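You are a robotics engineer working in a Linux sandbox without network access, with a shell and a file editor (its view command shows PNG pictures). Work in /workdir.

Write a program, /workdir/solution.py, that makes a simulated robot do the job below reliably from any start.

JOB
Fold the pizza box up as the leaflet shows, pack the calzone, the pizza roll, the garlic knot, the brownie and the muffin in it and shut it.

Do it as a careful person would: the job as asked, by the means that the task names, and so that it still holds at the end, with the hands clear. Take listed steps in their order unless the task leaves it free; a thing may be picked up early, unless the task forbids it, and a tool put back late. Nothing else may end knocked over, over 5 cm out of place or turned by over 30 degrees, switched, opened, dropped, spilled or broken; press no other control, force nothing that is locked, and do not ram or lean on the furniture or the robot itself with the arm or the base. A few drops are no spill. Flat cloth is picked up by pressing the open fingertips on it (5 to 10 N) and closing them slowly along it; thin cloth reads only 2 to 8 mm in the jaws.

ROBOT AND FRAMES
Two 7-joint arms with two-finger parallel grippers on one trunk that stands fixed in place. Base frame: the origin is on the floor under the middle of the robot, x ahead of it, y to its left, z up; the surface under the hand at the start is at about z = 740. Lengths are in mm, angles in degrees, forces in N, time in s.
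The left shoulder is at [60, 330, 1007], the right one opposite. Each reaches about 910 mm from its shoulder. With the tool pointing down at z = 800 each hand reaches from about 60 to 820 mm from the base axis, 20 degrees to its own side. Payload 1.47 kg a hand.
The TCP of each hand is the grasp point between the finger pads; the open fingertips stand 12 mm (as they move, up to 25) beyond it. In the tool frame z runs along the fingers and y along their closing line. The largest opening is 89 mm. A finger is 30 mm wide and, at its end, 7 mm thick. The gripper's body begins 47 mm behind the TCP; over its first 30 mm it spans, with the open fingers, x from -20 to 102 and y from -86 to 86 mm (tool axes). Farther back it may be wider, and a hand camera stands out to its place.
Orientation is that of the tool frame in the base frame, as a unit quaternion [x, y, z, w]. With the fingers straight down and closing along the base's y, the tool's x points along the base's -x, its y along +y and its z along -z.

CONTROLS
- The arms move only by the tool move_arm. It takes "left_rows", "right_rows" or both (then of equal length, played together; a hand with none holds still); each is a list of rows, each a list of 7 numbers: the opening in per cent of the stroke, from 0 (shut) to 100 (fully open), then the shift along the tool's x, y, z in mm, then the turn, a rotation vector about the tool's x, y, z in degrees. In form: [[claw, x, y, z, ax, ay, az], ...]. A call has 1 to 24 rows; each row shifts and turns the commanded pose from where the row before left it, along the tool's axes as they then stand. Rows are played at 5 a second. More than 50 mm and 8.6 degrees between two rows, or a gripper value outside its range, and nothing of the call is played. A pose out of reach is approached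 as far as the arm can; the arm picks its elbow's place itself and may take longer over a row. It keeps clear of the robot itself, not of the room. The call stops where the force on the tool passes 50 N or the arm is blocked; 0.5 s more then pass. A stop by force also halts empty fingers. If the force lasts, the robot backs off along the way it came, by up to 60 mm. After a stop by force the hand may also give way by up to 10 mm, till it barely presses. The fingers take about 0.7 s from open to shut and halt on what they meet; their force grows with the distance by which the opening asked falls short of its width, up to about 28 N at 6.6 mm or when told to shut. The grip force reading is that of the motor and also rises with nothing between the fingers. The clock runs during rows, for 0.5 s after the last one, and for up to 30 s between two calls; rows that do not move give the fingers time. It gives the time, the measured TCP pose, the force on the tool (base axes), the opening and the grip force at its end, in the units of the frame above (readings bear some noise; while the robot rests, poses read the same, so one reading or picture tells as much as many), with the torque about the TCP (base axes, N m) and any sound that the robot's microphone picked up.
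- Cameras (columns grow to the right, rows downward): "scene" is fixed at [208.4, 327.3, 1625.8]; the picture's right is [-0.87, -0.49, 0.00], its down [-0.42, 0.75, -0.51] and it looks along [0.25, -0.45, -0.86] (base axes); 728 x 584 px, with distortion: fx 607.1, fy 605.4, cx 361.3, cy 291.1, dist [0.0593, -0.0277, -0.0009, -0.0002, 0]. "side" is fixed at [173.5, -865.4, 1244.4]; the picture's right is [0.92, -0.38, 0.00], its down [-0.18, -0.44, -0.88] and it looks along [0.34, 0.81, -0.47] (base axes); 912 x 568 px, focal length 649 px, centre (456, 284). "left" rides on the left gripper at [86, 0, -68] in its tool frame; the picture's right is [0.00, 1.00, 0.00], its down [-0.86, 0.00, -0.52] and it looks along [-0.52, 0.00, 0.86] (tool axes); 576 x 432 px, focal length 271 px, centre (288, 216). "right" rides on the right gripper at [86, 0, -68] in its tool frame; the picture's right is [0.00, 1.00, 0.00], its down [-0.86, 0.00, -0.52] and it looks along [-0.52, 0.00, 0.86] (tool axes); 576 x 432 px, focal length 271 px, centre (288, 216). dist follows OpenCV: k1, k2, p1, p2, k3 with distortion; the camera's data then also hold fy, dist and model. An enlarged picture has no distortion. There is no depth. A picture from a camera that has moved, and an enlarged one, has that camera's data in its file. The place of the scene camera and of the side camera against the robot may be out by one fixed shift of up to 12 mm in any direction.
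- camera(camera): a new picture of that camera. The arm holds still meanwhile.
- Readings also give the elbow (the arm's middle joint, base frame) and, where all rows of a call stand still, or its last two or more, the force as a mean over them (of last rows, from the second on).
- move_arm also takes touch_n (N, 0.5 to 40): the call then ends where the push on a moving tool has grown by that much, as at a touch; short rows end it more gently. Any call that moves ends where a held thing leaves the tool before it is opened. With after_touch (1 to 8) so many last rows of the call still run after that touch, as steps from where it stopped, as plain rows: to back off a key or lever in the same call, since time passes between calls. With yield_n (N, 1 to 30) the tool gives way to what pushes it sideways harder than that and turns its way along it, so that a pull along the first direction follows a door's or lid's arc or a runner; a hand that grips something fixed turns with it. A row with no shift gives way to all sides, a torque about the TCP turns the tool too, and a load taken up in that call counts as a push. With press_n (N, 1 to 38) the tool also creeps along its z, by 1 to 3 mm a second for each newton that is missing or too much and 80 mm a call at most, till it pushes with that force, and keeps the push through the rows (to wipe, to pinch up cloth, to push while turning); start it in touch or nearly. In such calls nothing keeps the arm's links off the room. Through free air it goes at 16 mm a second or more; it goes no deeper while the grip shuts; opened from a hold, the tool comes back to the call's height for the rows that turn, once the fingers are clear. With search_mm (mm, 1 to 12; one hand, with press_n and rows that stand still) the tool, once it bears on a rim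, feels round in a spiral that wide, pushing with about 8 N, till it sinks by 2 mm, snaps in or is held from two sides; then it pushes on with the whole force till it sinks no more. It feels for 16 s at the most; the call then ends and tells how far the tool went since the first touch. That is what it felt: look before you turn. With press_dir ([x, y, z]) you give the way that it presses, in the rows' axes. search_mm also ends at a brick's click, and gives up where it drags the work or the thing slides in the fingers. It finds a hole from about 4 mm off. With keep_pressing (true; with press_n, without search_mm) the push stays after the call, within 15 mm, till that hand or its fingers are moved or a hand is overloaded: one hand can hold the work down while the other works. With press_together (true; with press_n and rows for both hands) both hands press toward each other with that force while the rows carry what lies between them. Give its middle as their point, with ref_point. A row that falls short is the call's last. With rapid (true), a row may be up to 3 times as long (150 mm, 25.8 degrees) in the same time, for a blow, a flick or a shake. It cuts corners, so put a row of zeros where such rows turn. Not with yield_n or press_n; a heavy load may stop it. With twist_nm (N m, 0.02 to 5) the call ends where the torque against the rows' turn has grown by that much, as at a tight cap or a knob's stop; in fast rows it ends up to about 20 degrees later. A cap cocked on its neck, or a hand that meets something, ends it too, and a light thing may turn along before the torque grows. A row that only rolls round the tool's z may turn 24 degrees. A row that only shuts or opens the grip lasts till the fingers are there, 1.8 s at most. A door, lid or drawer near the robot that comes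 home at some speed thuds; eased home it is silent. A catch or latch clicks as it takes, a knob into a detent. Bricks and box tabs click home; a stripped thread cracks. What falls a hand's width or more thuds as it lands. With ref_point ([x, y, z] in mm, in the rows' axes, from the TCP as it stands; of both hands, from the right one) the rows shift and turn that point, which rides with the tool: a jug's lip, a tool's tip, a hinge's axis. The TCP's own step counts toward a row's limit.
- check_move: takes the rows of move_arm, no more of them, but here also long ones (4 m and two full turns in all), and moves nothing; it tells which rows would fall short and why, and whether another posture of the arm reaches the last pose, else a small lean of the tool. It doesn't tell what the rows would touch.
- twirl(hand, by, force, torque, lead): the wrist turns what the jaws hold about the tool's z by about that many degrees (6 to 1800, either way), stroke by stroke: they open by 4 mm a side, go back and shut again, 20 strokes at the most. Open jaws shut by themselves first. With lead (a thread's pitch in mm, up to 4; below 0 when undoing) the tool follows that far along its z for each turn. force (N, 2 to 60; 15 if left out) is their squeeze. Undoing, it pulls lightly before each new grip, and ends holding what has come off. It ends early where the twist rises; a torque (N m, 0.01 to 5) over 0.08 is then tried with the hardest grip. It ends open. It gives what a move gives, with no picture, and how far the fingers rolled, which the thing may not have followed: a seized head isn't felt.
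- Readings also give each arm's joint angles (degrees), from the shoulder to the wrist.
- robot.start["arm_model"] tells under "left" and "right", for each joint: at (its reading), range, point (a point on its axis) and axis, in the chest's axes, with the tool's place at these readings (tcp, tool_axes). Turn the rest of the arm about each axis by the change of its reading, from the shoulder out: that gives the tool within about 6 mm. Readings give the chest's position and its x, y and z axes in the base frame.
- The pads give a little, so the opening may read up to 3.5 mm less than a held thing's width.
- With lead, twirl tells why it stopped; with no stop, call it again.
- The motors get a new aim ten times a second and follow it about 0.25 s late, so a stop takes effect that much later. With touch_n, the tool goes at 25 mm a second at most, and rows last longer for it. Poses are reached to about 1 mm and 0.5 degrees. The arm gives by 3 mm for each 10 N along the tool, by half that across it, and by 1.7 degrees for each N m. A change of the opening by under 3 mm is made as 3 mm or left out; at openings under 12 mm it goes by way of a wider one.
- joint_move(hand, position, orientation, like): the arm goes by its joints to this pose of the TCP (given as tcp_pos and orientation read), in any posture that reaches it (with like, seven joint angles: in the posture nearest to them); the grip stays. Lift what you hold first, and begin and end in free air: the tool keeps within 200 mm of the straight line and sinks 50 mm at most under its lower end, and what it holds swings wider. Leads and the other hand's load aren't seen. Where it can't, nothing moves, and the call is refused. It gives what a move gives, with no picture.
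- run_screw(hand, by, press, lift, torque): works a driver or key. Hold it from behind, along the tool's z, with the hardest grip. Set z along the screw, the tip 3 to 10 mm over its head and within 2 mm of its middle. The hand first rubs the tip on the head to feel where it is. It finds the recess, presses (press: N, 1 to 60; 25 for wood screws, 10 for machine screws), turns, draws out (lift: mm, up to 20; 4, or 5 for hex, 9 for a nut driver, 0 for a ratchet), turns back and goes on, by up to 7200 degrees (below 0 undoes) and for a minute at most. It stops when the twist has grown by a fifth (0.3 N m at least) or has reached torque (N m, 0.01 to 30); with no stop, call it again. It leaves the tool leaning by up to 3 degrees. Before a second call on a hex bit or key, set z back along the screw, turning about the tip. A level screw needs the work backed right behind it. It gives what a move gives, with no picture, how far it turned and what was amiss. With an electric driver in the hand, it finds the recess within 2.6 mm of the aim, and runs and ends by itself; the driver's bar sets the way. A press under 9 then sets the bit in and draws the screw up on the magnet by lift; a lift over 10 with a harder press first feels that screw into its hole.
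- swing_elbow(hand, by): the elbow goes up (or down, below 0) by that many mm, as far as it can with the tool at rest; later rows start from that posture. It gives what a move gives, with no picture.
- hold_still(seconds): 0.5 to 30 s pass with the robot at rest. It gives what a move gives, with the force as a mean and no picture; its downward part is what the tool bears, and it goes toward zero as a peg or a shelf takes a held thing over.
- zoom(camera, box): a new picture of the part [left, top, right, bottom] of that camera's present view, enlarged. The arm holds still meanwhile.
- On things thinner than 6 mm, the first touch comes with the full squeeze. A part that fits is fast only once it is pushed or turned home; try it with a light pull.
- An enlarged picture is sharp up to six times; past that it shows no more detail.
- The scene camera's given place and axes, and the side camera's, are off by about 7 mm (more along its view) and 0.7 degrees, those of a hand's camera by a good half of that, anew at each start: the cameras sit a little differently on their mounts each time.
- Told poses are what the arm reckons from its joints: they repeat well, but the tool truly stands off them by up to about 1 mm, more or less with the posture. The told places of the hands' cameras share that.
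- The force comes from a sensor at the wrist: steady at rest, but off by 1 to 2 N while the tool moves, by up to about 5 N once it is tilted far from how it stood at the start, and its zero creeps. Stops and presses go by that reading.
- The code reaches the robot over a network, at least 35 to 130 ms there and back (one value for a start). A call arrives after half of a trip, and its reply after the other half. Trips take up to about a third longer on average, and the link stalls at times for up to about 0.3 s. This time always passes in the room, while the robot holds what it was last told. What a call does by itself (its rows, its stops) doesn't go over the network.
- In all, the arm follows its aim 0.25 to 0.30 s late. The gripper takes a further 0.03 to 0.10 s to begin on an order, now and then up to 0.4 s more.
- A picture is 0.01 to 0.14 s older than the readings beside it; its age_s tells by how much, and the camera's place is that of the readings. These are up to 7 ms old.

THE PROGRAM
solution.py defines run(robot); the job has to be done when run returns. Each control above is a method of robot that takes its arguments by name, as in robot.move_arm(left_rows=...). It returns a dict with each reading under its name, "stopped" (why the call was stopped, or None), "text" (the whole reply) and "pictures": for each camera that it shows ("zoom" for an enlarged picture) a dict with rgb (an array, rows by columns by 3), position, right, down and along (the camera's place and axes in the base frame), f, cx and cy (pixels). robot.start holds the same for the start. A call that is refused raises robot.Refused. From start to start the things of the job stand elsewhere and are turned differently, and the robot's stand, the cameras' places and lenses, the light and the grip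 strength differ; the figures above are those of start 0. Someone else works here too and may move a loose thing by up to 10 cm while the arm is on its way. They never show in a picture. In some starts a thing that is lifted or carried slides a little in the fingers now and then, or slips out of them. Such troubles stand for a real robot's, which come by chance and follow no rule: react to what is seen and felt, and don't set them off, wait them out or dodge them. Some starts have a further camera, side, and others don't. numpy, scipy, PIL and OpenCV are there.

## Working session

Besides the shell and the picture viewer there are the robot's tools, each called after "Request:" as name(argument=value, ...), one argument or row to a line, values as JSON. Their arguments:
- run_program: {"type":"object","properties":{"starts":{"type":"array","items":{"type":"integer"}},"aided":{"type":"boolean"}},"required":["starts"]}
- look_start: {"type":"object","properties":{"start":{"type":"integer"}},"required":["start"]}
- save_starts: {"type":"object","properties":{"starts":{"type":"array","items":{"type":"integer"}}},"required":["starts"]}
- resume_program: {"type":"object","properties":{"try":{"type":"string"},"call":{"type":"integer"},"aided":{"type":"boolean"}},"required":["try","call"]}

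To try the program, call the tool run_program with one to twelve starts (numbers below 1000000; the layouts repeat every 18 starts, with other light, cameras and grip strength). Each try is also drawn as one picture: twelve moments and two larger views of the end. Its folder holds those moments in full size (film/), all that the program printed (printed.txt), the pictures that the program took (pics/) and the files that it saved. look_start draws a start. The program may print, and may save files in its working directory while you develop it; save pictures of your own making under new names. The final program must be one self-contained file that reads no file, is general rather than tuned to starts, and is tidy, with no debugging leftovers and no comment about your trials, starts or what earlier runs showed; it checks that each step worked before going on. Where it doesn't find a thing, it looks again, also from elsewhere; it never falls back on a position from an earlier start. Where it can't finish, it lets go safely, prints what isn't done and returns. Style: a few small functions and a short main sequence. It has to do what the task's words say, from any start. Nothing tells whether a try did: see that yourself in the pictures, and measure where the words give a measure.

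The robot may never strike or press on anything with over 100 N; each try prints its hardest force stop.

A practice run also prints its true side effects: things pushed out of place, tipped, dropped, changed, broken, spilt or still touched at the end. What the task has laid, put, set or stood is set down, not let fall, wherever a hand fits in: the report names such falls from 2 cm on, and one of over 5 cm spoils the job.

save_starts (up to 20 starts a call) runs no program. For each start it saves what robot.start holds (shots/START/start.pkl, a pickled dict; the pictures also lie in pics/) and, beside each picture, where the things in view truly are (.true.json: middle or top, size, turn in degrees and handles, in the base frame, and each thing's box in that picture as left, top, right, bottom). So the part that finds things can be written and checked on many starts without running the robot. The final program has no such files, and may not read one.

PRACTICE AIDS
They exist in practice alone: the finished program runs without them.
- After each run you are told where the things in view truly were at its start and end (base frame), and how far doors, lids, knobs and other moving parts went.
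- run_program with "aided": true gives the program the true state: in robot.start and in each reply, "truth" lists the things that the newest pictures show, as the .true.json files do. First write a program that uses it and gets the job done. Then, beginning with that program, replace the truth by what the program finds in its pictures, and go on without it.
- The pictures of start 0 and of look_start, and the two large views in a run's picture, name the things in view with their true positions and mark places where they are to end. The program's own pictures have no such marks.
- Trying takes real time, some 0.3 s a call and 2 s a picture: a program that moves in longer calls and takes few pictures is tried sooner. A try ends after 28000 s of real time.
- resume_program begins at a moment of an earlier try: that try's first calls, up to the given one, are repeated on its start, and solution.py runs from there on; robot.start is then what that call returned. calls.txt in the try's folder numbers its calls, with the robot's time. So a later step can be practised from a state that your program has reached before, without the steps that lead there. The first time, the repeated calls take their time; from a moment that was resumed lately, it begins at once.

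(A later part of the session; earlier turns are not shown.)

Request:
run_program(
  starts=[22,26,31,25],
  aided=true,
)

```text
start 22: the program ran to its end; ended at 216 s after 117 calls; force stops 0; side effects: pizza box is still touched; pizza box front is still touched; pizza box inner is still touched; picture: runs/049_start22/film.png
truly, at the start (base frame, mm): pizza box middle [351.0, -175.0, 741.0], turned -179.0 degrees; calzone middle [315.0, 192.0, 764.0], turned -89.0 degrees; pizza box inside top [351.0, -176.0, 743.0], turned -179.0 degrees; pizza roll middle [417.0, 196.0, 763.0], turned -89.0 degrees; garlic knot middle [519.0, 197.0, 763.0], turned -89.0 degrees; brownie middle [367.0, 123.0, 763.0], turned -89.0 degrees; muffin middle [469.0, 125.0, 766.0], turned -89.0 degrees; pizza box left front ear middle [459.0, -54.0, 741.0], turned to -0.0 degrees (shut 90.0, open 0.0); pizza box left side middle [462.0, -172.0, 741.0], turned to 0.0 degrees (shut 90.0, open 0.0); pizza box front wall middle [349.0, -59.0, 741.0], turned to -0.0 degrees (shut 90.0, open 0.0); pizza box wall top middle [348.0, -34.0, 741.0], turned to 0.0 degrees (shut 90.0, open 0.0); pizza box inner wall middle [348.0, -9.0, 741.0], turned to 0.0 degrees (shut 90.0, open 0.0); pizza box right front ear middle [238.0, -59.0, 741.0], turned to -0.0 degrees (shut 90.0, open 0.0); bread board middle [417.0, 160.0, 746.0], turned -89.0 degrees; pizza box left back ear middle [464.0, -287.0, 741.0], turned to 0.0 degrees (shut 90.0, open 0.0); pizza box right side middle [240.0, -177.0, 741.0], turned to 0.0 degrees (shut 90.0, open 0.0)
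truly, at the end (base frame, mm): pizza box middle [431.0, -158.0, 741.0], turned 176.0 degrees; calzone middle [315.0, 192.0, 764.0], turned -89.0 degrees; pizza box inside top [431.0, -160.0, 743.0], turned 176.0 degrees; pizza roll middle [417.0, 196.0, 763.0], turned -89.0 degrees; brownie middle [367.0, 123.0, 763.0], turned -89.0 degrees; muffin middle [469.0, 125.0, 766.0], turned -89.0 degrees; pizza box wall top middle [438.0, -67.0, 784.0], turned to 93.8 degrees (shut 90.0, open 0.0); pizza box inner wall middle [438.0, -78.0, 765.0], turned to 65.3 degrees (shut 90.0, open 0.0); pizza box front wall middle [439.0, -64.0, 763.0], turned to 88.5 degrees (shut 90.0, open 0.0); pizza box right front ear middle [377.0, -63.0, 763.0], turned to 89.5 degrees (shut 90.0, open 0.0); pizza box left front ear middle [500.0, -73.0, 763.0], turned to 89.5 degrees (shut 90.0, open 0.0); pizza box back wall middle [422.0, -274.0, 741.0], turned to 0.2 degrees (shut 90.0, open 0.0); pizza box right back ear middle [359.0, -248.0, 763.0], turned to 81.1 degrees (shut 90.0, open 0.0); pizza box left back ear middle [489.0, -258.0, 763.0], turned to 80.7 degrees (shut 90.0, open 0.0); pizza box right side middle [342.0, -151.0, 763.0], turned to 89.8 degrees (shut 90.0, open 0.0); pizza box left side middle [520.0, -165.0, 763.0], turned to 89.7 degrees (shut 90.0, open 0.0)
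truly, parts that move: pizza box left front ear turns from 90 (shut) to 0 (open) degrees: -0 at the start, -0.1 to 161.4 on the way, 89.5 at the end; pizza box left side turns from 90 (shut) to 0 (open) degrees: 0 at the start, 0 to 134.1 on the way, 89.7 at the end; pizza box front wall turns from 90 (shut) to 0 (open) degrees: -0 at the start, -0 to 90.6 on the way, 88.5 at the end; pizza box wall top turns from 90 (shut) to 0 (open) degrees: 0 at the start, 0 to 94.7 on the way, 93.8 at the end; pizza box inner wall turns from 90 (shut) to 0 (open) degrees: 0 at the start, -1.7 to 65.3 on the way, 65.3 at the end; pizza box right front ear turns from 90 (shut) to 0 (open) degrees: -0 at the start, -2.8 to 157.2 on the way, 89.5 at the end; pizza box left back ear turns from 90 (shut) to 0 (open) degrees: 0 at the start, 0 to 157.1 on the way, 80.7 at the end; pizza box right side turns from 90 (shut) to 0 (open) degrees: 0 at the start, -0.1 to 136.4 on the way, 89.8 at the end
FAILED roll_front_wall the left hand did not get hold of the front wall (21.1 mm)

start 26: the program ran to its end; ended at 210 s after 119 calls; force stops 0; side effects: pizza box is still touched; pizza box front is still touched; pizza box inner is still touched; picture: runs/049_start26/film.png
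truly, at the start (base frame, mm): pizza box middle [516.0, -141.0, 741.0], turned 166.0 degrees; calzone middle [330.0, 195.0, 764.0], turned -92.0 degrees; pizza box inside top [516.0, -142.0, 743.0], turned 166.0 degrees; pizza roll middle [432.0, 194.0, 763.0], turned -92.0 degrees; garlic knot middle [534.0, 190.0, 763.0], turned -92.0 degrees; brownie middle [378.0, 124.0, 763.0], turned -92.0 degrees; muffin middle [480.0, 120.0, 766.0], turned -92.0 degrees; pizza box right side middle [409.0, -115.0, 741.0], turned to 0.0 degrees (shut 90.0, open 0.0); pizza box right back ear middle [381.0, -226.0, 741.0], turned to 0.0 degrees (shut 90.0, open 0.0); pizza box back wall middle [489.0, -253.0, 741.0], turned to -0.0 degrees (shut 90.0, open 0.0); pizza box right front ear middle [437.0, 0.0, 741.0], turned to -0.0 degrees (shut 90.0, open 0.0); bread board middle [431.0, 158.0, 746.0], turned -92.0 degrees; dishtowel middle [677.0, 156.0, 768.0], its own corners [[634.0, 176.0, 741.0], [664.0, 237.0, 766.0], [632.0, 220.0, 768.0], [717.0, 38.0, 754.0]], 16% lying open; pizza box front wall middle [544.0, -28.0, 741.0], turned to -0.0 degrees (shut 90.0, open 0.0); pizza box wall top middle [549.0, -4.0, 741.0], turned to 0.0 degrees (shut 90.0, open 0.0); pizza box left side middle [624.0, -167.0, 741.0], turned to 0.0 degrees (shut 90.0, open 0.0)
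truly, at the end (base frame, mm): pizza box middle [433.0, -161.0, 741.0], turned 177.0 degrees; calzone middle [330.0, 195.0, 764.0], turned -92.0 degrees; pizza box inside top [433.0, -163.0, 743.0], turned 177.0 degrees; pizza roll middle [432.0, 194.0, 763.0], turned -92.0 degrees; garlic knot middle [534.0, 190.0, 763.0], turned -92.0 degrees; brownie middle [378.0, 124.0, 763.0], turned -92.0 degrees; muffin middle [480.0, 120.0, 766.0], turned -92.0 degrees; pizza box wall top middle [438.0, -70.0, 784.0], turned to 93.0 degrees (shut 90.0, open 0.0); pizza box inner wall middle [437.0, -81.0, 765.0], turned to 66.5 degrees (shut 90.0, open 0.0); pizza box front wall middle [438.0, -67.0, 763.0], turned to 88.5 degrees (shut 90.0, open 0.0); pizza box right front ear middle [376.0, -67.0, 763.0], turned to 89.5 degrees (shut 90.0, open 0.0); pizza box left front ear middle [500.0, -74.0, 763.0], turned to 89.5 degrees (shut 90.0, open 0.0); pizza box back wall middle [426.0, -277.0, 741.0], turned to 0.2 degrees (shut 90.0, open 0.0); pizza box right back ear middle [362.0, -251.0, 763.0], turned to 83.5 degrees (shut 90.0, open 0.0); pizza box left back ear middle [492.0, -260.0, 763.0], turned to 80.9 degrees (shut 90.0, open 0.0); pizza box right side middle [344.0, -156.0, 763.0], turned to 89.7 degrees (shut 90.0, open 0.0)
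truly, parts that move: pizza box right side turns from 90 (shut) to 0 (open) degrees: 0 at the start, 0 to 140.2 on the way, 89.7 at the end; pizza box right back ear turns from 90 (shut) to 0 (open) degrees: 0 at the start, -9.1 to 162.2 on the way, 83.5 at the end; pizza box back wall turns from 90 (shut) to 0 (open) degrees: -0 at the start, -0.1 to 0.4 on the way, 0.2 at the end; pizza box right front ear turns from 90 (shut) to 0 (open) degrees: -0 at the start, -8.8 to 158.6 on the way, 89.5 at the end; pizza box front wall turns from 90 (shut) to 0 (open) degrees: -0 at the start, -0.1 to 89.2 on the way, 88.5 at the end; pizza box wall top turns from 90 (shut) to 0 (open) degrees: 0 at the start, 0 to 93.3 on the way, 93 at the end; pizza box left side turns from 90 (shut) to 0 (open) degrees: 0 at the start, 0 to 135.2 on the way, 78.1 at the end; pizza box lid flap turns from 90 (shut) to 0 (open) degrees: 0 at the start, 0 to 0 on the way, 0 at the end
FAILED roll_front_wall the left hand did not get hold of the front wall (20.4 mm)

start 31: the program ran to its end; ended at 211 s after 117 calls; force stops 0; side effects: pizza box is still touched; pizza box front is still touched; pizza box inner is still touched; picture: runs/049_start31/film.png
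truly, at the start (base frame, mm): pizza box middle [430.0, -129.0, 741.0], turned -161.0 degrees; calzone middle [334.0, 202.0, 764.0], turned -93.0 degrees; pizza box inside top [430.0, -131.0, 743.0], turned -161.0 degrees; pizza roll middle [436.0, 199.0, 763.0], turned -93.0 degrees; garlic knot middle [538.0, 193.0, 763.0], turned -93.0 degrees; brownie middle [381.0, 130.0, 763.0], turned -93.0 degrees; muffin middle [483.0, 124.0, 766.0], turned -93.0 degrees; pizza box left side middle [535.0, -94.0, 741.0], turned to 0.0 degrees (shut 90.0, open 0.0); pizza box front wall middle [393.0, -19.0, 741.0], turned to -0.0 degrees (shut 90.0, open 0.0); pizza box back wall middle [467.0, -239.0, 741.0], turned to -0.0 degrees (shut 90.0, open 0.0); pizza box right side middle [325.0, -164.0, 741.0], turned to 0.0 degrees (shut 90.0, open 0.0); pizza box wall top middle [385.0, 4.0, 741.0], turned to 0.0 degrees (shut 90.0, open 0.0); pizza box left front ear middle [497.0, 18.0, 741.0], turned to -0.0 degrees (shut 90.0, open 0.0); pizza box left back ear middle [571.0, -203.0, 741.0], turned to 0.0 degrees (shut 90.0, open 0.0); pizza box inner wall middle [377.0, 27.0, 741.0], turned to 0.0 degrees (shut 90.0, open 0.0); pizza box right front ear middle [288.0, -53.0, 741.0], turned to -0.0 degrees (shut 90.0, open 0.0)
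truly, at the end (base frame, mm): pizza box middle [434.0, -155.0, 741.0], turned 175.0 degrees; calzone middle [334.0, 202.0, 764.0], turned -93.0 degrees; pizza box inside top [434.0, -157.0, 743.0], turned 175.0 degrees; pizza roll middle [436.0, 199.0, 763.0], turned -93.0 degrees; garlic knot middle [538.0, 193.0, 763.0], turned -93.0 degrees; brownie middle [381.0, 130.0, 763.0], turned -93.0 degrees; muffin middle [483.0, 124.0, 766.0], turned -93.0 degrees; pizza box wall top middle [442.0, -64.0, 784.0], turned to 96.1 degrees (shut 90.0, open 0.0); pizza box inner wall middle [441.0, -76.0, 764.0], turned to 62.1 degrees (shut 90.0, open 0.0); pizza box front wall middle [442.0, -61.0, 763.0], turned to 88.5 degrees (shut 90.0, open 0.0); pizza box right front ear middle [380.0, -60.0, 763.0], turned to 89.5 degrees (shut 90.0, open 0.0); pizza box back wall middle [424.0, -271.0, 741.0], turned to 0.3 degrees (shut 90.0, open 0.0); pizza box left front ear middle [503.0, -70.0, 763.0], turned to 89.5 degrees (shut 90.0, open 0.0); pizza box right back ear middle [362.0, -243.0, 763.0], turned to 82.7 degrees (shut 90.0, open 0.0); pizza box left back ear middle [491.0, -254.0, 763.0], turned to 82.7 degrees (shut 90.0, open 0.0); pizza box right side middle [345.0, -148.0, 763.0], turned to 90.1 degrees (shut 90.0, open 0.0)
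truly, parts that move: pizza box left side turns from 90 (shut) to 0 (open) degrees: 0 at the start, 0 to 134.5 on the way, 74.4 at the end; pizza box front wall turns from 90 (shut) to 0 (open) degrees: -0 at the start, -0.1 to 92.1 on the way, 88.5 at the end; pizza box back wall turns from 90 (shut) to 0 (open) degrees: -0 at the start, -0.3 to 0.5 on the way, 0.3 at the end; pizza box right side turns from 90 (shut) to 0 (open) degrees: 0 at the start, 0 to 136.2 on the way, 90.1 at the end; pizza box wall top turns from 90 (shut) to 0 (open) degrees: 0 at the start, 0 to 96.5 on the way, 96.1 at the end; pizza box left front ear turns from 90 (shut) to 0 (open) degrees: -0 at the start, -0.7 to 159.3 on the way, 89.5 at the end; pizza box left back ear turns from 90 (shut) to 0 (open) degrees: 0 at the start, -0.6 to 166.9 on the way, 82.7 at the end; pizza box inner wall turns from 90 (shut) to 0 (open) degrees: 0 at the start, -1.3 to 62.1 on the way, 62.1 at the end
FAILED roll_front_wall the left hand did not get hold of the front wall (19.9 mm)

start 25: the program ran to its end; ended at 213 s after 117 calls; force stops 0; side effects: pizza box is still touched; pizza box front is still touched; pizza box inner is still touched; picture: runs/049_start25/film.png
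truly, at the start (base frame, mm): pizza box middle [450.0, -160.0, 741.0], turned 170.0 degrees; calzone middle [325.0, 204.0, 764.0], turned -87.0 degrees; pizza box inside top [450.0, -161.0, 743.0], turned 170.0 degrees; pizza roll middle [427.0, 213.0, 763.0], turned -87.0 degrees; garlic knot middle [529.0, 218.0, 763.0], turned -87.0 degrees; brownie middle [379.0, 138.0, 763.0], turned -87.0 degrees; muffin middle [481.0, 144.0, 766.0], turned -87.0 degrees; bread board middle [429.0, 177.0, 746.0], turned -87.0 degrees; pizza box right side middle [341.0, -141.0, 741.0], turned to 0.0 degrees (shut 90.0, open 0.0); pizza box right front ear middle [361.0, -25.0, 741.0], turned to -0.0 degrees (shut 90.0, open 0.0); pizza box front wall middle [470.0, -46.0, 741.0], turned to -0.0 degrees (shut 90.0, open 0.0); pizza box wall top middle [474.0, -21.0, 741.0], turned to 0.0 degrees (shut 90.0, open 0.0); pizza box inner wall middle [478.0, 3.0, 741.0], turned to 0.0 degrees (shut 90.0, open 0.0); pizza box right back ear middle [322.0, -254.0, 741.0], turned to 0.0 degrees (shut 90.0, open 0.0); pizza box back wall middle [430.0, -274.0, 741.0], turned to -0.0 degrees (shut 90.0, open 0.0); dishtowel middle [677.0, 156.0, 768.0], its own corners [[634.0, 176.0, 741.0], [664.0, 237.0, 766.0], [632.0, 220.0, 768.0], [717.0, 38.0, 754.0]], 16% lying open
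truly, at the end (base frame, mm): pizza box middle [432.0, -161.0, 741.0], turned 175.0 degrees; calzone middle [325.0, 204.0, 764.0], turned -87.0 degrees; pizza box inside top [432.0, -163.0, 743.0], turned 175.0 degrees; pizza roll middle [427.0, 213.0, 763.0], turned -87.0 degrees; garlic knot middle [529.0, 218.0, 763.0], turned -87.0 degrees; brownie middle [379.0, 138.0, 763.0], turned -87.0 degrees; muffin middle [481.0, 144.0, 766.0], turned -87.0 degrees; pizza box wall top middle [440.0, -70.0, 784.0], turned to 92.3 degrees (shut 90.0, open 0.0); pizza box inner wall middle [439.0, -81.0, 765.0], turned to 67.5 degrees (shut 90.0, open 0.0); pizza box front wall middle [440.0, -67.0, 763.0], turned to 88.5 degrees (shut 90.0, open 0.0); pizza box right front ear middle [378.0, -65.0, 763.0], turned to 89.5 degrees (shut 90.0, open 0.0); pizza box left front ear middle [502.0, -76.0, 763.0], turned to 89.5 degrees (shut 90.0, open 0.0); pizza box back wall middle [422.0, -277.0, 742.0], turned to 0.3 degrees (shut 90.0, open 0.0); pizza box right back ear middle [359.0, -250.0, 763.0], turned to 80.7 degrees (shut 90.0, open 0.0); pizza box left back ear middle [488.0, -261.0, 763.0], turned to 80.3 degrees (shut 90.0, open 0.0); pizza box right side middle [343.0, -154.0, 763.0], turned to 89.6 degrees (shut 90.0, open 0.0)
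truly, parts that move: pizza box right side turns from 90 (shut) to 0 (open) degrees: 0 at the start, 0 to 136.3 on the way, 89.6 at the end; pizza box right front ear turns from 90 (shut) to 0 (open) degrees: -0 at the start, -2.6 to 158.9 on the way, 89.5 at the end; pizza box front wall turns from 90 (shut) to 0 (open) degrees: -0 at the start, -0.1 to 91.6 on the way, 88.5 at the end; pizza box wall top turns from 90 (shut) to 0 (open) degrees: 0 at the start, 0 to 93.1 on the way, 92.3 at the end; pizza box inner wall turns from 90 (shut) to 0 (open) degrees: 0 at the start, -1.3 to 67.5 on the way, 67.5 at the end; pizza box right back ear turns from 90 (shut) to 0 (open) degrees: 0 at the start, -2.8 to 157.7 on the way, 80.7 at the end; pizza box back wall turns from 90 (shut) to 0 (open) degrees: -0 at the start, -0.1 to 0.4 on the way, 0.3 at the end; pizza box lid flap turns from 90 (shut) to 0 (open) degrees: 0 at the start, 0 to 0 on the way, 0 at the end
FAILED roll_front_wall the left hand did not get hold of the front wall (20.3 mm)
```

```bash
cd /workdir; ls; ls src; wc -l src/*; ls runs | tail -12; cat runs/049_start22/log.txt
```

```text
grip.py
k1.py
kin.py
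mk.py
mont.py
old
pics
runs
shots
solution.py
src
src_045
src_048
start0
t.py
tools.py
v
zm.sh
a_rig.py
b_see.py
b_spot.py
c_fold.py
d_lid.py
e_food.py
f_shut.py
z_dev.py
  165 src/a_rig.py
  116 src/b_see.py
  105 src/b_spot.py
  266 src/c_fold.py
  148 src/d_lid.py
  103 src/e_food.py
   52 src/f_shut.py
   76 src/z_dev.py
 1031 total
047_start4
047_start8
048_start104
048_start22
048_start25
048_start26
048_start29
048_start39
049_start22
049_start25
049_start26
049_start31
== find_blank call 0 t 0.0
    survey [ 351.9 -174.4    0.9] share 0.37 [-0.7 -0.9 11.8  0.  -0.  -0. ] ('err', array([ 0.9,  0.6, -0.1]))
    after ([351.0, -175.0, 741.0], -179.0, 0) 
== raise_far_wall call 10 t 20.4
    find [ 349.7 -176.     0.9] share 0.42  ('err', array([-1.3, -1. , -0.1]))
arc 1.3 p [102.2  -1.   26.4] e [ 5.3 -1.   1.8] F [ 9.6 -0.7 -0.4] w 56.4 O [-6.1  1.3 10.3] Rel [ 233. -442. 1222.]
arc 6.7 p [99.8 -1.3 31.8] e [ 6.  -1.3  1.4] F [11.6 -1.3 -1.8] w 56.9 O [-7.9  1.2 10.3] Rel [ 228. -442. 1226.]
arc 12.1 p [97.8 -1.4 37.2] e [ 6.9 -1.4  1.4] F [12.3 -1.3 -2. ] w 56.9 O [-9.3  0.6 10.5] Rel [ 223. -441. 1230.]
arc 17.6 p [94.8 -1.5 42.7] e [ 7.5 -1.5  1.9] F [12.1 -1.6 -1.3] w 56.9 O [-10.    0.6  10. ] Rel [ 218. -441. 1233.]
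arc 20.8 p [82.6 -0.  45.9] e [ 0.1 -0.   0.8] F [0.  0.  0.1] w 54.0 O [-2.2  0.3  7.9] Rel [ 212. -442. 1237.]
pried p [113.2   0.4  43.7] e [0.5 0.4 0.9] F [0.  0.1 0.1] w 54.0 O [-2.3  0.8  8.6] Rel [ 238. -441. 1218.]
over p [51.5  0.5 49.6] e [3.6 0.5 2.9] F [5.8 0.3 2.1] w 32.9 O [-9.9  0.1  8.7] Rel [ 204. -448. 1239.]
    after ([352.0, -176.0, 741.0], -179.0, 0) ls=90
== draw_home call 33 t 60.9
    find [ 431.1 -157.8   -4.9] share 0.54  ('err', array([-0.9, -1.8,  0.1]))
    after ([432.0, -156.0, 742.0], 175.0, 0) ls=90
== raise_near_wall call 38 t 66.6
arc -0.3 p [-106.2   -1.4   24.5] e [-9.3 -1.4  0.2] F [-13.6   2.3   4.4] w 54.0 O [7.5 0.6 8.2] Rel [ 250. -425. 1215.]
arc 1.3 p [-104.8   -0.7   26.1] e [-8.5 -0.7 -4.1] F [-11.    0.2  -3. ] w 52.8 O [8.4 0.6 8.6] Rel [ 250. -424. 1216.]
arc 8.8 p [-101.8   -0.8   33.6] e [-7.8 -0.8 -2.3] F [-10.8   0.5  -1.4] w 54.8 O [ 7.1 -0.6  9.5] Rel [ 249. -424. 1217.]
arc 11.9 p [-99.2  -1.   36.7] e [-8.9 -1.  -4.4] F [-10.7  -0.1  -2.9] w 55.6 O [9.1 0.2 8.5] Rel [ 249. -424. 1217.]
arc 17.7 p [-95.5  -0.7  42.5] e [-9.7 -0.7 -3.4] F [-12.2   0.5  -1.5] w 55.9 O [10.2  0.3  7.2] Rel [ 249. -424. 1217.]
arc 22.7 p [-90.9  -1.8  47.5] e [-9.9 -1.8 -2.6] F [-13.7   1.9   2.2] w 56.9 O [11.  -0.3  6.1] Rel [ 249. -424. 1217.]
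pried p [-113.1    0.2   42.1] e [-0.4  0.2 -0.4] F [ 0.1 -0.5 -0.1] w 52.8 O [ 4.3 -1.   9.2] Rel [ 248. -423. 1218.]
over p [-54.9  -1.9  46.1] e [-6.9 -1.9 -0.3] F [-8.6  0.1  2.9] w 33.6 O [ 7.9 -0.3 -1. ] Rel [ 255. -421. 1212.]
    after ([431.0, -157.0, 742.0], 175.0, 0) ls=90 rs=80
== fold_ears call 59 t 104.8
hold p [-0.5 57.3 18.3] e [ 0.8 -0.8  3.4] F [ 0.6 -1.4  5.1] w 89.2 O [0.1 0.  0.1] Rel [  46. -511. 1243.]
ear p [ 84.5 -70.8  35.5] e [ 0.7  0.2 -0.5] F [ 0.6 -1.2 -0.1] w 19.6 O [ 0.1 -0.7  5.4] Rel [ 222. -459. 1221.]
eared p [  84.4 -116.6   90.2] e [-0.   0.4  0.2] F [ 0.1 -0.3  0.2] w 48.4 O [ 0.1 -1.   5.1] Rel [ 172. -468. 1246.]
ear p [-83.9 -70.9  35.8] e [-0.1  0.1 -0.2] F [-0.6 -1.1 -0.4] w 19.6 O [-0.1 -0.5  5.6] Rel [ 166. -608. 1019.]
eared p [ -84.4 -116.9   90.3] e [-0.   0.1  0.3] F [ 0.1 -0.2  0.2] w 49.2 O [ 0.1 -0.8  5. ] Rel [ 110. -623. 1028.]
   ears [[0.009999999776482582, -0.009999999776482582], [-0.009999999776482582, -0.009999999776482582]]
hold p [ -0.5 -48.1  18.3] e [1.4 1.1 5.6] F [ 1.3  1.3 11.3] w 89.2 O [-0.1 -0.8 -0.5] Rel [ 173. -596. 1079.]
ear p [84.2 70.6 35.8] e [ 0.4 -0.4 -0.2] F [0.6 0.9 0.1] w 17.6 O [ 0.1  0.8 11.3] Rel [ 173. -596. 1079.]
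eared p [ 84.3 117.3  90.1] e [-0.1  0.3  0.1] F [ 0.   0.  -0.7] w 48.8 O [ 0.   0.9 11.1] Rel [ 173. -596. 1079.]
ear p [-83.8  70.8  35.4] e [-0.1 -0.2 -0.6] F [-0.5  1.   0.2] w 19.9 O [ 0.   0.8 11.1] Rel [ 173. -596. 1080.]
eared p [-84.2 117.3  89.7] e [ 0.2  0.3 -0.3] F [ 0.   0.  -0.1] w 48.4 O [ 0.2  1.1 10.7] Rel [ 173. -596. 1080.]
   ears [[0.009999999776482582, 0.009999999776482582], [-0.009999999776482582, -0.009999999776482582]]
    after ([431.0, -156.0, 741.0], 176.0, 0) rbe=81 lbe=81 rs=79 ls=77 rfe=81 lfe=82
== raise_front_wall call 94 t 166.9
arc -0.8 p [  0.4 157.5  24. ] e [ 0.4  7.6 -0.3] F [-0.7 11.8  5.2] w 56.9 O [-0.2 -2.8 16.4] Rel [ 171. -596. 1082.]
arc 10.5 p [ -0.1 155.8  35.3] e [-0.1  7.5 -1.7] F [ 0.4 10.6  0.4] w 56.4 O [-0.9 -4.9 16.9] Rel [ 171. -596. 1082.]
arc 23.5 p [  0.1 151.9  48.3] e [ 0.1  7.5 -1.1] F [-0.7  9.8  2.1] w 55.9 O [-0.9 -5.2 17.1] Rel [ 171. -596. 1082.]
arc 35.1 p [  0.5 145.9  59.9] e [ 0.5  7.4 -1. ] F [-0.8  9.9  2.8] w 56.4 O [-0.9 -5.3 16.9] Rel [ 171. -596. 1082.]
arc 47.4 p [ -0.7 131.4  72.2] e [-0.7  0.2  0.6] F [ 0.  -0.2  0.2] w 53.5 O [-1.  -4.8 16.8] Rel [ 171. -596. 1082.]
pried p [ -0.  165.3  61.8] e [-0.  -0.4  0.1] F [-0.2 -0.2 -0.1] w 53.2 O [-1.2 -4.8 16.9] Rel [ 171. -596. 1082.]
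under p [  0.8 141.6  17.1] e [ 0.8  6.5 -1.3] F [0.1 9.3 1.1] w 88.8 O [-0.9 -4.5 16.6] Rel [ 171. -596. 1082.]
up p [ 1.3 84.8 93.2] e [1.3 1.6 0.9] F [1.  2.  1.8] w 44.4 O [-0.9 -4.7 16.8] Rel [ 171. -596. 1083.]
grip p [ -0.1 110.1  91. ] e [-0.1  1.   1. ] F [-0.5  3.9  3.9] w 6.0 O [-0.7 -4.6 16.6] Rel [ 171. -596. 1082.]
bent p [ -0.  130.9  63. ] e [-0.  -1.4  3.1] F [-0.2  0.7  5.4] w 3.1 O [-0.6 -4.5 16.6] Rel [ 171. -596. 1083.]
    after ([431.0, -159.0, 741.0], 176.0, 0) iw=2 wt=52 fw=13 rbe=81 lbe=81 lfe=82 rfe=81 rs=79
== roll_front_wall call 112 t 205.4
before p [  0.1 204.2  53.9] e [ 0.1 -0.  -0.2] F [ 0.  -0.3 -0.9] w 30.8 O [-1.  -3.9 16.6] Rel [ 171. -596. 1083.]
FAILED roll_front_wall the left hand did not get hold of the front wall (21.1 mm)
    after ([431.0, -158.0, 741.0], 176.0, 0) wt=94 iw=65 fw=88 rfe=90 lfe=90 rbe=81 lbe=81 rs=90
```

```bash
cd /workdir; cat src/a_rig.py src/c_fold.py
```

```text
"""Folds a pizza box from its flat blank, packs five pieces of food and shuts the lid."""
import re
from collections import namedtuple

import cv2
import numpy as np
from scipy import ndimage, optimize
from scipy.spatial.transform import Rotation

X, Y, Z = np.eye(3)
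DOWN = np.diag([-1.0, 1.0, -1.0])
HANDS = ("left", "right")
SHOULDER = {"left": np.array([60.0, 330.0]), "right": np.array([60.0, -330.0])}
MID_YAW = {"left": 130, "right": -120}
MM_PER_CLAW = 0.887
TABLE = 740.0


class Failed(Exception):
    """A step could not be done."""


# ---------------------------------------------------------------- arms

def rot(axis, degrees):
    return Rotation.from_rotvec(np.asarray(axis, float) * degrees, degrees=True).as_matrix()


def cos_sin(degrees):
    return np.cos(np.radians(degrees)), np.sin(np.radians(degrees))


def join(angles):
    """Tool axes from [swing about x, swing about y, yaw], all zero when pointing down."""
    return rot([angles[0], angles[1], 0], 1) @ rot(Z, angles[2]) @ DOWN


def split(axes, near_yaw):
    """The inverse of join, with the yaw nearest to near_yaw."""
    normal = np.cross(-Z, axes[:, 2])
    size = np.linalg.norm(normal)
    swing = normal / max(size, 1e-12) * np.degrees(np.arctan2(size, -axes[2, 2]))
    flat = rot(swing, -1) @ axes @ DOWN
    yaw = np.degrees(np.arctan2(flat[1, 0], flat[0, 0]))
    return np.r_[swing[:2], (yaw - near_yaw + 180) % 360 - 180 + near_yaw]


def tip_pose(point, axes, claw, finger=0):
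    """Pose that puts the fingertips' middle (finger 0) or one pad's end (finger +-1, along tool y) at point."""
    beyond = np.interp(claw, [0, 12, 25, 50, 75, 100], [24.4, 25.1, 25.0, 23.5, 19.5, 12.2])
    return np.asarray(point) - axes @ [0, finger * claw * MM_PER_CLAW / 2, beyond], axes, claw


class Arms:
    """Moves the hands through poses (position, axes, claw) given in the base frame."""

    def __init__(self, robot):
        self.robot = robot
        self.now = dict(robot.start)
        self.aim = {h: (*self.pose(h), min(100.0, self.width(h) / MM_PER_CLAW)) for h in HANDS}

    def call(self, name, **arguments):
        reply = getattr(self.robot, name)(**arguments)
        self.now.update(reply)
        return reply

    def pose(self, hand):
        axes = Rotation.from_quat(self.now[hand + "_orientation"]).as_matrix()
        return np.array(self.now[hand + "_tcp_pos"], float), axes

    def force(self, hand):
        return np.array(self.now[hand + "_ft_force"], float)

    def width(self, hand):
        return self.now[hand + "_gripper_width"]

    def sync(self, hand):
        self.aim[hand] = (*self.pose(hand), self.aim[hand][2])

    def row_ends(self, ways, step, turn):
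        """Cuts the ways into rows, the same number for each hand."""
        ends = {h: [self.aim[h]] for h in ways}
        for goals in zip(*ways.values()):
            legs, count = {}, 1
            for hand, (position, axes, claw) in zip(ways, goals):
                here = ends[hand][-1]
                first, last = split(here[1], MID_YAW[hand]), split(axes, MID_YAW[hand])
                if abs(last[2] - first[2]) > 335:
                    last = split(axes, first[2])
                legs[hand] = np.r_[here[0], first, here[2]], np.r_[position, last, claw]
                change = np.abs(legs[hand][1] - legs[hand][0])
                rows = max(np.linalg.norm(change[:3]) / step, (np.hypot(*change[3:5]) + change[5]) / turn)
                count = max(count, int(np.ceil(rows - 1e-6)))
            for hand, (first, last) in legs.items():
                ends[hand] += [(s[:3], join(s[3:6]), s[6]) for s in np.linspace(first, last, count + 1)[1:]]
        return ends

    def move(self, ways, step=30, turn=8, carrying=False, **options):
        """Plays one way (a list of poses) per hand; returns why it was stopped, or None."""
        ends, begin = self.row_ends(ways, step, turn), 0
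        while begin < len(ends[next(iter(ways))]) - 1:
            parts = {h: [self.aim[h], *poses[begin + 1:begin + 25]] for h, poses in ends.items()}
            rows = {h + "_rows": [row(a, b) for a, b in zip(p, p[1:])] for h, p in parts.items()}
            stopped = self.call("move_arm", **rows, **options)["stopped"]
            self.aim.update({h: poses[-1] for h, poses in parts.items()})
            if not stopped:
                begin += 24
                continue
            at = int((re.findall(r"row (\d+)", stopped) or [1])[0])
            self.aim.update({h: (*self.pose(h), parts.get(h, [self.aim[h]] * 25)[at][2]) for h in HANDS})
            if carrying or "left the tool" not in stopped:
                return stopped
            begin += max(0, at - 2)
        return None

    def work(self, hand, *poses, step=12):
        """A move in touch with the work."""
        stopped = self.move({hand: poses}, step)
        if stopped:
            raise Failed(f"the {hand} hand was stopped: {stopped}")

    def travel(self, hand, *poses, step=40):
        """A move through free air that is checked for having arrived."""
        for _ in range(3):
            self.work(hand, *poses, step=step)
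            (position, axes), goal = self.pose(hand), poses[-1]
            turn_left = np.degrees(Rotation.from_matrix(axes.T @ goal[1]).magnitude())
            if np.linalg.norm(position - goal[0]) < 3.5 and turn_left < 1.5:
                return
            print('SHORT', hand, position - goal[0], turn_left, self.now[hand + '_joint angles'])  # DEV
            self.sync(hand)
            poses = [goal]
        raise Failed(f"the {hand} hand does not reach {np.round(goal[0])}")

    def pinch(self, hand, pose, what, least=1.5, most=7):
        """Shuts the hand at that pose and checks by the opening that it holds card."""
        self.work(hand, pose)
        if not least < self.width(hand) < most:
            raise Failed(f"the {hand} hand did not get hold of {what} ({self.width(hand)} mm)")

    def shifted(self, hand, by=(0, 0, 0), claw=None):
        position, axes, now = self.aim[hand]
        return position + by, axes, now if claw is None else claw

    def touch(self, hand, by, newtons=2):
        """Moves by at most that much and tells whether something was touched."""
        return bool(self.move({hand: [self.shifted(hand, by)]}, step=4, touch_n=newtons))

    def jump(self, hand, position, axes):
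        """Goes there by the joints, the left elbow up and the right one out, so that the arms clear each other."""
        reach = np.asarray(position)[:2] - SHOULDER[hand]
        azimuth, yaw = np.degrees(np.arctan2(reach[1], reach[0])), split(axes, MID_YAW[hand])[2]
        if hand == "left":
            like = [-azimuth, 0, 0, 110, 0, 70, yaw - azimuth - 180]
        else:
            like = [azimuth - 66, 59, 74, 118, -67, 63, azimuth - yaw - 137]
        self.call("joint_move", hand=hand, position=[float(x) for x in position],
                  orientation=Rotation.from_matrix(axes).as_quat().tolist(),
                  like=np.clip(like, -170, 170).tolist())
        self.sync(hand)


def row(start, end):
    turn = Rotation.from_matrix(start[1].T @ end[1]).as_rotvec(degrees=True)
    return [float(x) for x in (end[2], *start[1].T @ (end[0] - start[0]), *turn)]


# ---------------------------------------------------------------- folding

HOME, HOME_YAW = np.array([430.0, -155.0]), -5
SIDE = {"left": -1, "right": 1}
OTHER = {"left": "right", "right": "left"}


class Edge:
    """One hand's fingertip poses at one side of the box, by distance out from the middle, up and along."""

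    def __init__(self, box, hand, out, yaw=None):
        self.box, self.hand, self.out, self.floor = box, hand, out, 0.0
        self.yaw = -90 * SIDE[hand] if yaw is None else yaw
        self.along = np.abs(np.cross(Z, out))

    def pose(self, out, z, claw, lean=0, along=0, finger=1):
        """finger is 1 for the outer pad, -1 for the inner one, 0 for their middle; lean tips the hand outward."""
        axes = rot(np.cross(Z, self.out), lean) @ join([0, 0, self.yaw])
        point = self.box.at(*(self.out * out + self.along * along + Z * (z + self.floor)))
        return tip_pose(point, self.box.axes @ axes, claw, finger * np.sign(axes[:, 1] @ self.out))

    def push(self, arms):
        """The force with which the hand pushes inward."""
        return arms.force(self.hand) @ self.box.axes @ self.out


def rise(arms, hand, height=90):
    """Takes the hand straight up until its TCP is that high over the table."""
    arms.travel(hand, arms.shifted(hand, Z * max(0, TABLE + height - arms.aim[hand][0][2])))


def hover(arms, hand, pose, height=90):
    """Goes up, across and down to the pose."""
    level = max(TABLE + height, pose[0][2])
    up = arms.shifted(hand, Z * max(0, level - arms.aim[hand][0][2]))
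    arms.travel(hand, up, (np.r_[pose[0][:2], level], *pose[1:]), pose)


def press_down(arms, hand, newtons):
    """Presses on the card under the fingertips without dragging it."""
    away = np.r_[arms.aim[hand][0][:2] - SHOULDER[hand], 0]
    arms.work(hand, arms.shifted(hand, -newtons * (Z / 2.2 + 0.2 * away / np.linalg.norm(away))), step=4)


def brace(arms, edge, out):
    """Sets the outer finger on the table against the card's edge and the inner finger on the card."""
    hover(arms, edge.hand, edge.pose(out + 4, 10, 100, 1.5))
    arms.touch(edge.hand, -16 * Z)
    arms.work(edge.hand, arms.shifted(edge.hand, edge.box.axes @ edge.out * -4))


def pry_up(arms, edge, hinge, length, height):
    """Lifts a flat panel's edge that high with a pad pressed against it, so that it stays a little off the table."""
    hand, rim, newtons = edge.hand, hinge + length, 14.5
    aim, outward = np.array([rim - newtons / 1.7, -0.5]), np.array([1, 0])
    arms.work(hand, edge.pose(rim + 5, -0.7, 60, 5))
    arms.work(hand, edge.pose(*aim, 60, 5), step=3)
    for stroke in range(9):
        lifted = aim[1] + arms.pose(hand)[0][2] - arms.aim[hand][0][2]
        log(arms, 'arc %.1f' % lifted, edge)  # DEV
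        outward = np.array(cos_sin(np.degrees(np.arcsin(np.clip(lifted / length, 0, 1)))))
        if lifted > height or (stroke and edge.push(arms) < 2):
            break
        lacking = newtons - outward @ [edge.push(arms), arms.force(hand)[2]]
        aim += length / 7 * outward[::-1] * [-1, 1] - np.clip(lacking / 1.7, -3, 3) * outward
        arms.work(hand, edge.pose(*aim, 60, 5), step=2 if stroke else 1)
    arms.work(hand, edge.pose(*([hinge, 0] + (length + 8) * outward), 60, 5), edge.pose(rim + 6, 0.4 * length, 60, 8))
    log(arms, 'pried', edge, True)  # DEV


def find_floor(arms, edge, out):
    """Feels for the table with the outer fingertip."""
    edge.floor = 0.0
    hover(arms, edge.hand, edge.pose(out, 8, 60, 5))
    if not arms.touch(edge.hand, -14 * Z):
        raise Failed("the table was not felt")
    edge.floor = arms.aim[edge.hand][0][2] - edge.pose(out, 0, 60, 5)[0][2]


def fold_side(arms, edge):
    """Folds a raised side wall well past upright and holds it there until the crease has set."""
    way = [(136, 2.5, 60), (124, 3.5, 60), (117, 12, 60), (108, 19, 55), (98, 24, 45), (89, 26, 35),
           (72, 25, 35), (59, 19, 35)]
    arms.work(edge.hand, *[edge.pose(*p, 10) for p in way])
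    log(arms, 'over', edge, True)  # DEV
    folded = edge.push(arms) > 2.5
    if folded:
        arms.call("hold_still", seconds=6)
    arms.work(edge.hand, edge.pose(75, 26, 35, 10), edge.pose(105, 26, 35, 5))
    return folded


def grip_side(arms, edge):
    """Takes hold of a standing side wall that is already between the fingers or below them."""
    arms.work(edge.hand, edge.pose(91, 7, 35, finger=0), step=20)
    arms.pinch(edge.hand, edge.pose(89, 7, 0, finger=0), "the side wall")


def find_blank(arms, eye):
    arms.jump("right", [330, -450, 1000], join([0, 0, -90]))
    eye.survey()


def raise_far_wall(arms, eye):
    hover(arms, "left", eye.stand(eye.box.at(-90, 20, 290), 90 + eye.box.yaw), 100)
    arms.jump("right", eye.box.at(120, -90, 160), join([0, 0, -90]))
    for _ in range(4):
        box = eye.box
        stop, edge = Edge(box, "left", -X), Edge(box, "right", X)
        find_floor(arms, edge, 137)
        eye.find_box(BLANK, -90, 20)
        if np.linalg.norm(eye.box.at(130, 0, 0) - box.at(130, 0, 0)) > 4:
            continue
        brace(arms, stop, 130)
        press_down(arms, "left", 14)
        pry_up(arms, edge, 89, 41, 22)
        if fold_side(arms, edge):
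            return grip_side(arms, edge)
        eye.find_box(NEAR_HALF, -90, 20)
    raise Failed("the far wall did not come up")


def draw_home(arms, eye):
    """Slides the blank by its far wall to where both hands reach all of it."""
    rise(arms, "left")
    home = Box(HOME, HOME_YAW)
    for _ in range(3):
        position, axes, claw = arms.aim["right"]
        arms.work("right", (home.at(*eye.box.local(position)), home.axes @ eye.box.axes.T @ axes, claw), step=15)
        eye.box = home
        eye.find_box(NEAR_HALF, -90, 20)
        if np.linalg.norm(eye.box.centre - home.centre) < 8:
            return
    raise Failed("the blank did not follow the hand")


def raise_near_wall(arms, eye):
    for _ in range(3):
        stop, edge = Edge(eye.box, "right", X), Edge(eye.box, "left", -X)
        find_floor(arms, edge, 137)
        arms.work("right", stop.pose(94, 10, 100, 1.5))
        arms.touch("right", -16 * Z)
        arms.work("right", arms.shifted("right", eye.box.axes @ stop.out * -3.5))
        press_down(arms, "right", 14)
        pry_up(arms, edge, 89, 41, 22)
        arms.work("right", stop.pose(94, 10, 100, 1.5), stop.pose(91, 10, 35, finger=0))
        grip_side(arms, stop)
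        if fold_side(arms, edge):
            return
        eye.find_box(NEAR_HALF, -90, 20)
    raise Failed("the near wall did not come up")


def fold_ear(arms, edge, end):
    """Sweeps an ear round with the inner finger and squeezes it toward its wall."""
    def inner(out, along, claw, z=11):
        return edge.pose(out, z, claw, along=end * (along + 15), finger=-1)
    hover(arms, edge.hand, inner(122, 118, 14))
    arms.work(edge.hand, inner(80, 112, 14), inner(63, 99, 14), inner(62, 99, 58), inner(62, 70, 55),
              inner(66, 58, 45), inner(74, 56, 22))
    log(arms, 'ear', edge, True)  # DEV
    arms.work(edge.hand, inner(66, 58, 45), inner(60, 70, 55), inner(60, 102, 55))
    rise(arms, edge.hand)
    log(arms, 'eared', edge, True)  # DEV


def hold_base(arms, box, hand, v, newtons):
    """Presses the base down with the open fingertips, leaning away from the other hand."""
    axes = box.axes @ rot(X, 15 * SIDE[hand]) @ join([0, 0, 90 if hand == "left" else -270])
    hover(arms, hand, tip_pose(box.at(0, v, 15), axes, 100))
    if not arms.touch(hand, -16 * Z):
        raise Failed("the base was not felt")
    press_down(arms, hand, newtons)
    log(arms, 'hold', hand=hand, box=box)  # DEV


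def step_aside(arms, box, hand):
    """Takes the hand up and to its own end of the box."""
    rise(arms, hand, 110)
    arms.travel(hand, (box.at(0, -190 * SIDE[hand], 130), *arms.aim[hand][1:]))


def ears_left(arms, eye, end):
    """The sides at which an ear of that end of the box still sticks out over the table."""
    view = eye.look_from(eye.box.at(0, 70, 290), 90 + eye.box.yaw)
    print('   ears', np.round(view.tints(np.array([eye.box.at(u, 120 * end, 28) for u in (94, -94)])) - eye.grey, 2).tolist())  # DEV
    return [out for out in (X, -X) if eye.sees_card(view, 94 * out + [0, 120 * end, 28])[0]]


def fold_ears(arms, eye):
    arms.work("right", arms.shifted("right", claw=35))
    for hand, end, hold, newtons in (("right", -1, 55, 8), ("left", 1, -45, 14)):
        sides = [X, -X]
        for _ in range(3):
            step_aside(arms, eye.box, hand)
            hold_base(arms, eye.box, OTHER[hand], hold, newtons)
            for out in sides:
                fold_ear(arms, Edge(eye.box, hand, out), end)
            if hand == "right":
                step_aside(arms, eye.box, hand)
            sides = ears_left(arms, eye, end)
            if not sides:
                break
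        else:
            raise Failed("an ear stays out")


def on_inner_wall(edge, front, top, inner, claw=0):
    """The grip on the inner wall when the three creases of the front stand at these angles."""
    point = np.array([94, 1.5])
    for length, angle in ((43, front), (7, front + top), (16, front + top + inner)):
        point = point + length * np.array(cos_sin(angle))
    return edge.pose(*point, claw, 90 - angle, finger=0)


def between(edge, inner, outer):
    """The pose with the ends of the two pads at these (out, z) points."""
    span = np.subtract(outer, inner)
    lean = np.degrees(np.arctan2(-span[1], span[0]))
    return edge.pose(*inner, np.hypot(*span) / MM_PER_CLAW, lean, finger=-1)


def raise_front_wall(arms, eye):
    """Gets a finger under the front panel, stands it up and starts the creases at its top."""
    VIEW[0] = 'left'  # DEV
    edge = Edge(eye.box, "left", Y, 180)
    find_floor(arms, edge, 192)
    press_down(arms, "right", 17)
    held = arms.pose("right")[0]
    pry_up(arms, edge, 94, 89, 42)
    edge.box = eye.box = Box(eye.box.centre + arms.pose("right")[0] - held, eye.box.yaw)
    arms.work("left", edge.pose(190, 0.5, 100, 6), edge.pose(178, 1, 100, 6))
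    log(arms, 'under', edge, True)  # DEV
    way = [(176, 8, 95, 8), (171, 20, 85, 12), (157, 42, 70, 12), (135, 58, 60, 12), (100, 64, 50, 12)]
    arms.work("left", *[edge.pose(*p) for p in way], step=5)
    log(arms, 'up', edge, True)  # DEV
    arms.work("left", on_inner_wall(edge, 70, 17, 3, 30))
    arms.pinch("left", on_inner_wall(edge, 70, 17, 3), "the inner wall")
    log(arms, 'grip', edge, True)  # DEV
    arms.work("left", on_inner_wall(edge, 50, 35, 15), on_inner_wall(edge, 15, 55, 28))
    arms.call("hold_still", seconds=3)
    log(arms, 'bent', edge, True)  # DEV
    arms.work("left", on_inner_wall(edge, 30, 35, 10), on_inner_wall(edge, 30, 35, 10, 35))


def roll_front_wall(arms, eye):
    """Backs the front wall with one finger while the other rolls the inner wall down, then presses the tabs home."""
    VIEW[0] = 'left'  # DEV
    edge = Edge(eye.box, "left", Y, 180)
    hover(arms, "left", between(edge, (182, 36), (210, 26)), 115)
    log(arms, 'before', edge, True)  # DEV
    way = [((156, 42), (184, 30)), ((126, 53), (153, 32)), ((104, 58), (128, 28)), ((88, 66), (110, 31)),
           ((76, 69), (99, 32)), ((65, 59), (99, 31)), ((59, 45), (98.5, 29)), ((59, 31), (98, 24)),
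           ((63, 19), (97.5, 17)), ((70, 13), (97, 13)), ((78, 12), (96.5, 12)), ((84, 13), (96, 13))]
    arms.work("left", *[between(edge, *p) for p in way], step=6)
    arms.pinch("left", arms.shifted("left", claw=0), "the front wall", 7, 12)
    log(arms, 'pinch', edge, True)  # DEV
    arms.work("left", arms.shifted("left", -9 * Z), step=3)
    log(arms, 'down', edge, True)  # DEV
    arms.work("left", edge.pose(91, 13, 0, finger=0), edge.pose(91, 13, 30, finger=0))
    hover(arms, "left", edge.pose(87, 52, 0, finger=0), 80)
    arms.work("left", edge.pose(87, 34, 0, finger=0), step=3)
    log(arms, 'seat', edge, True)  # DEV
    rise(arms, "left", 80)
```

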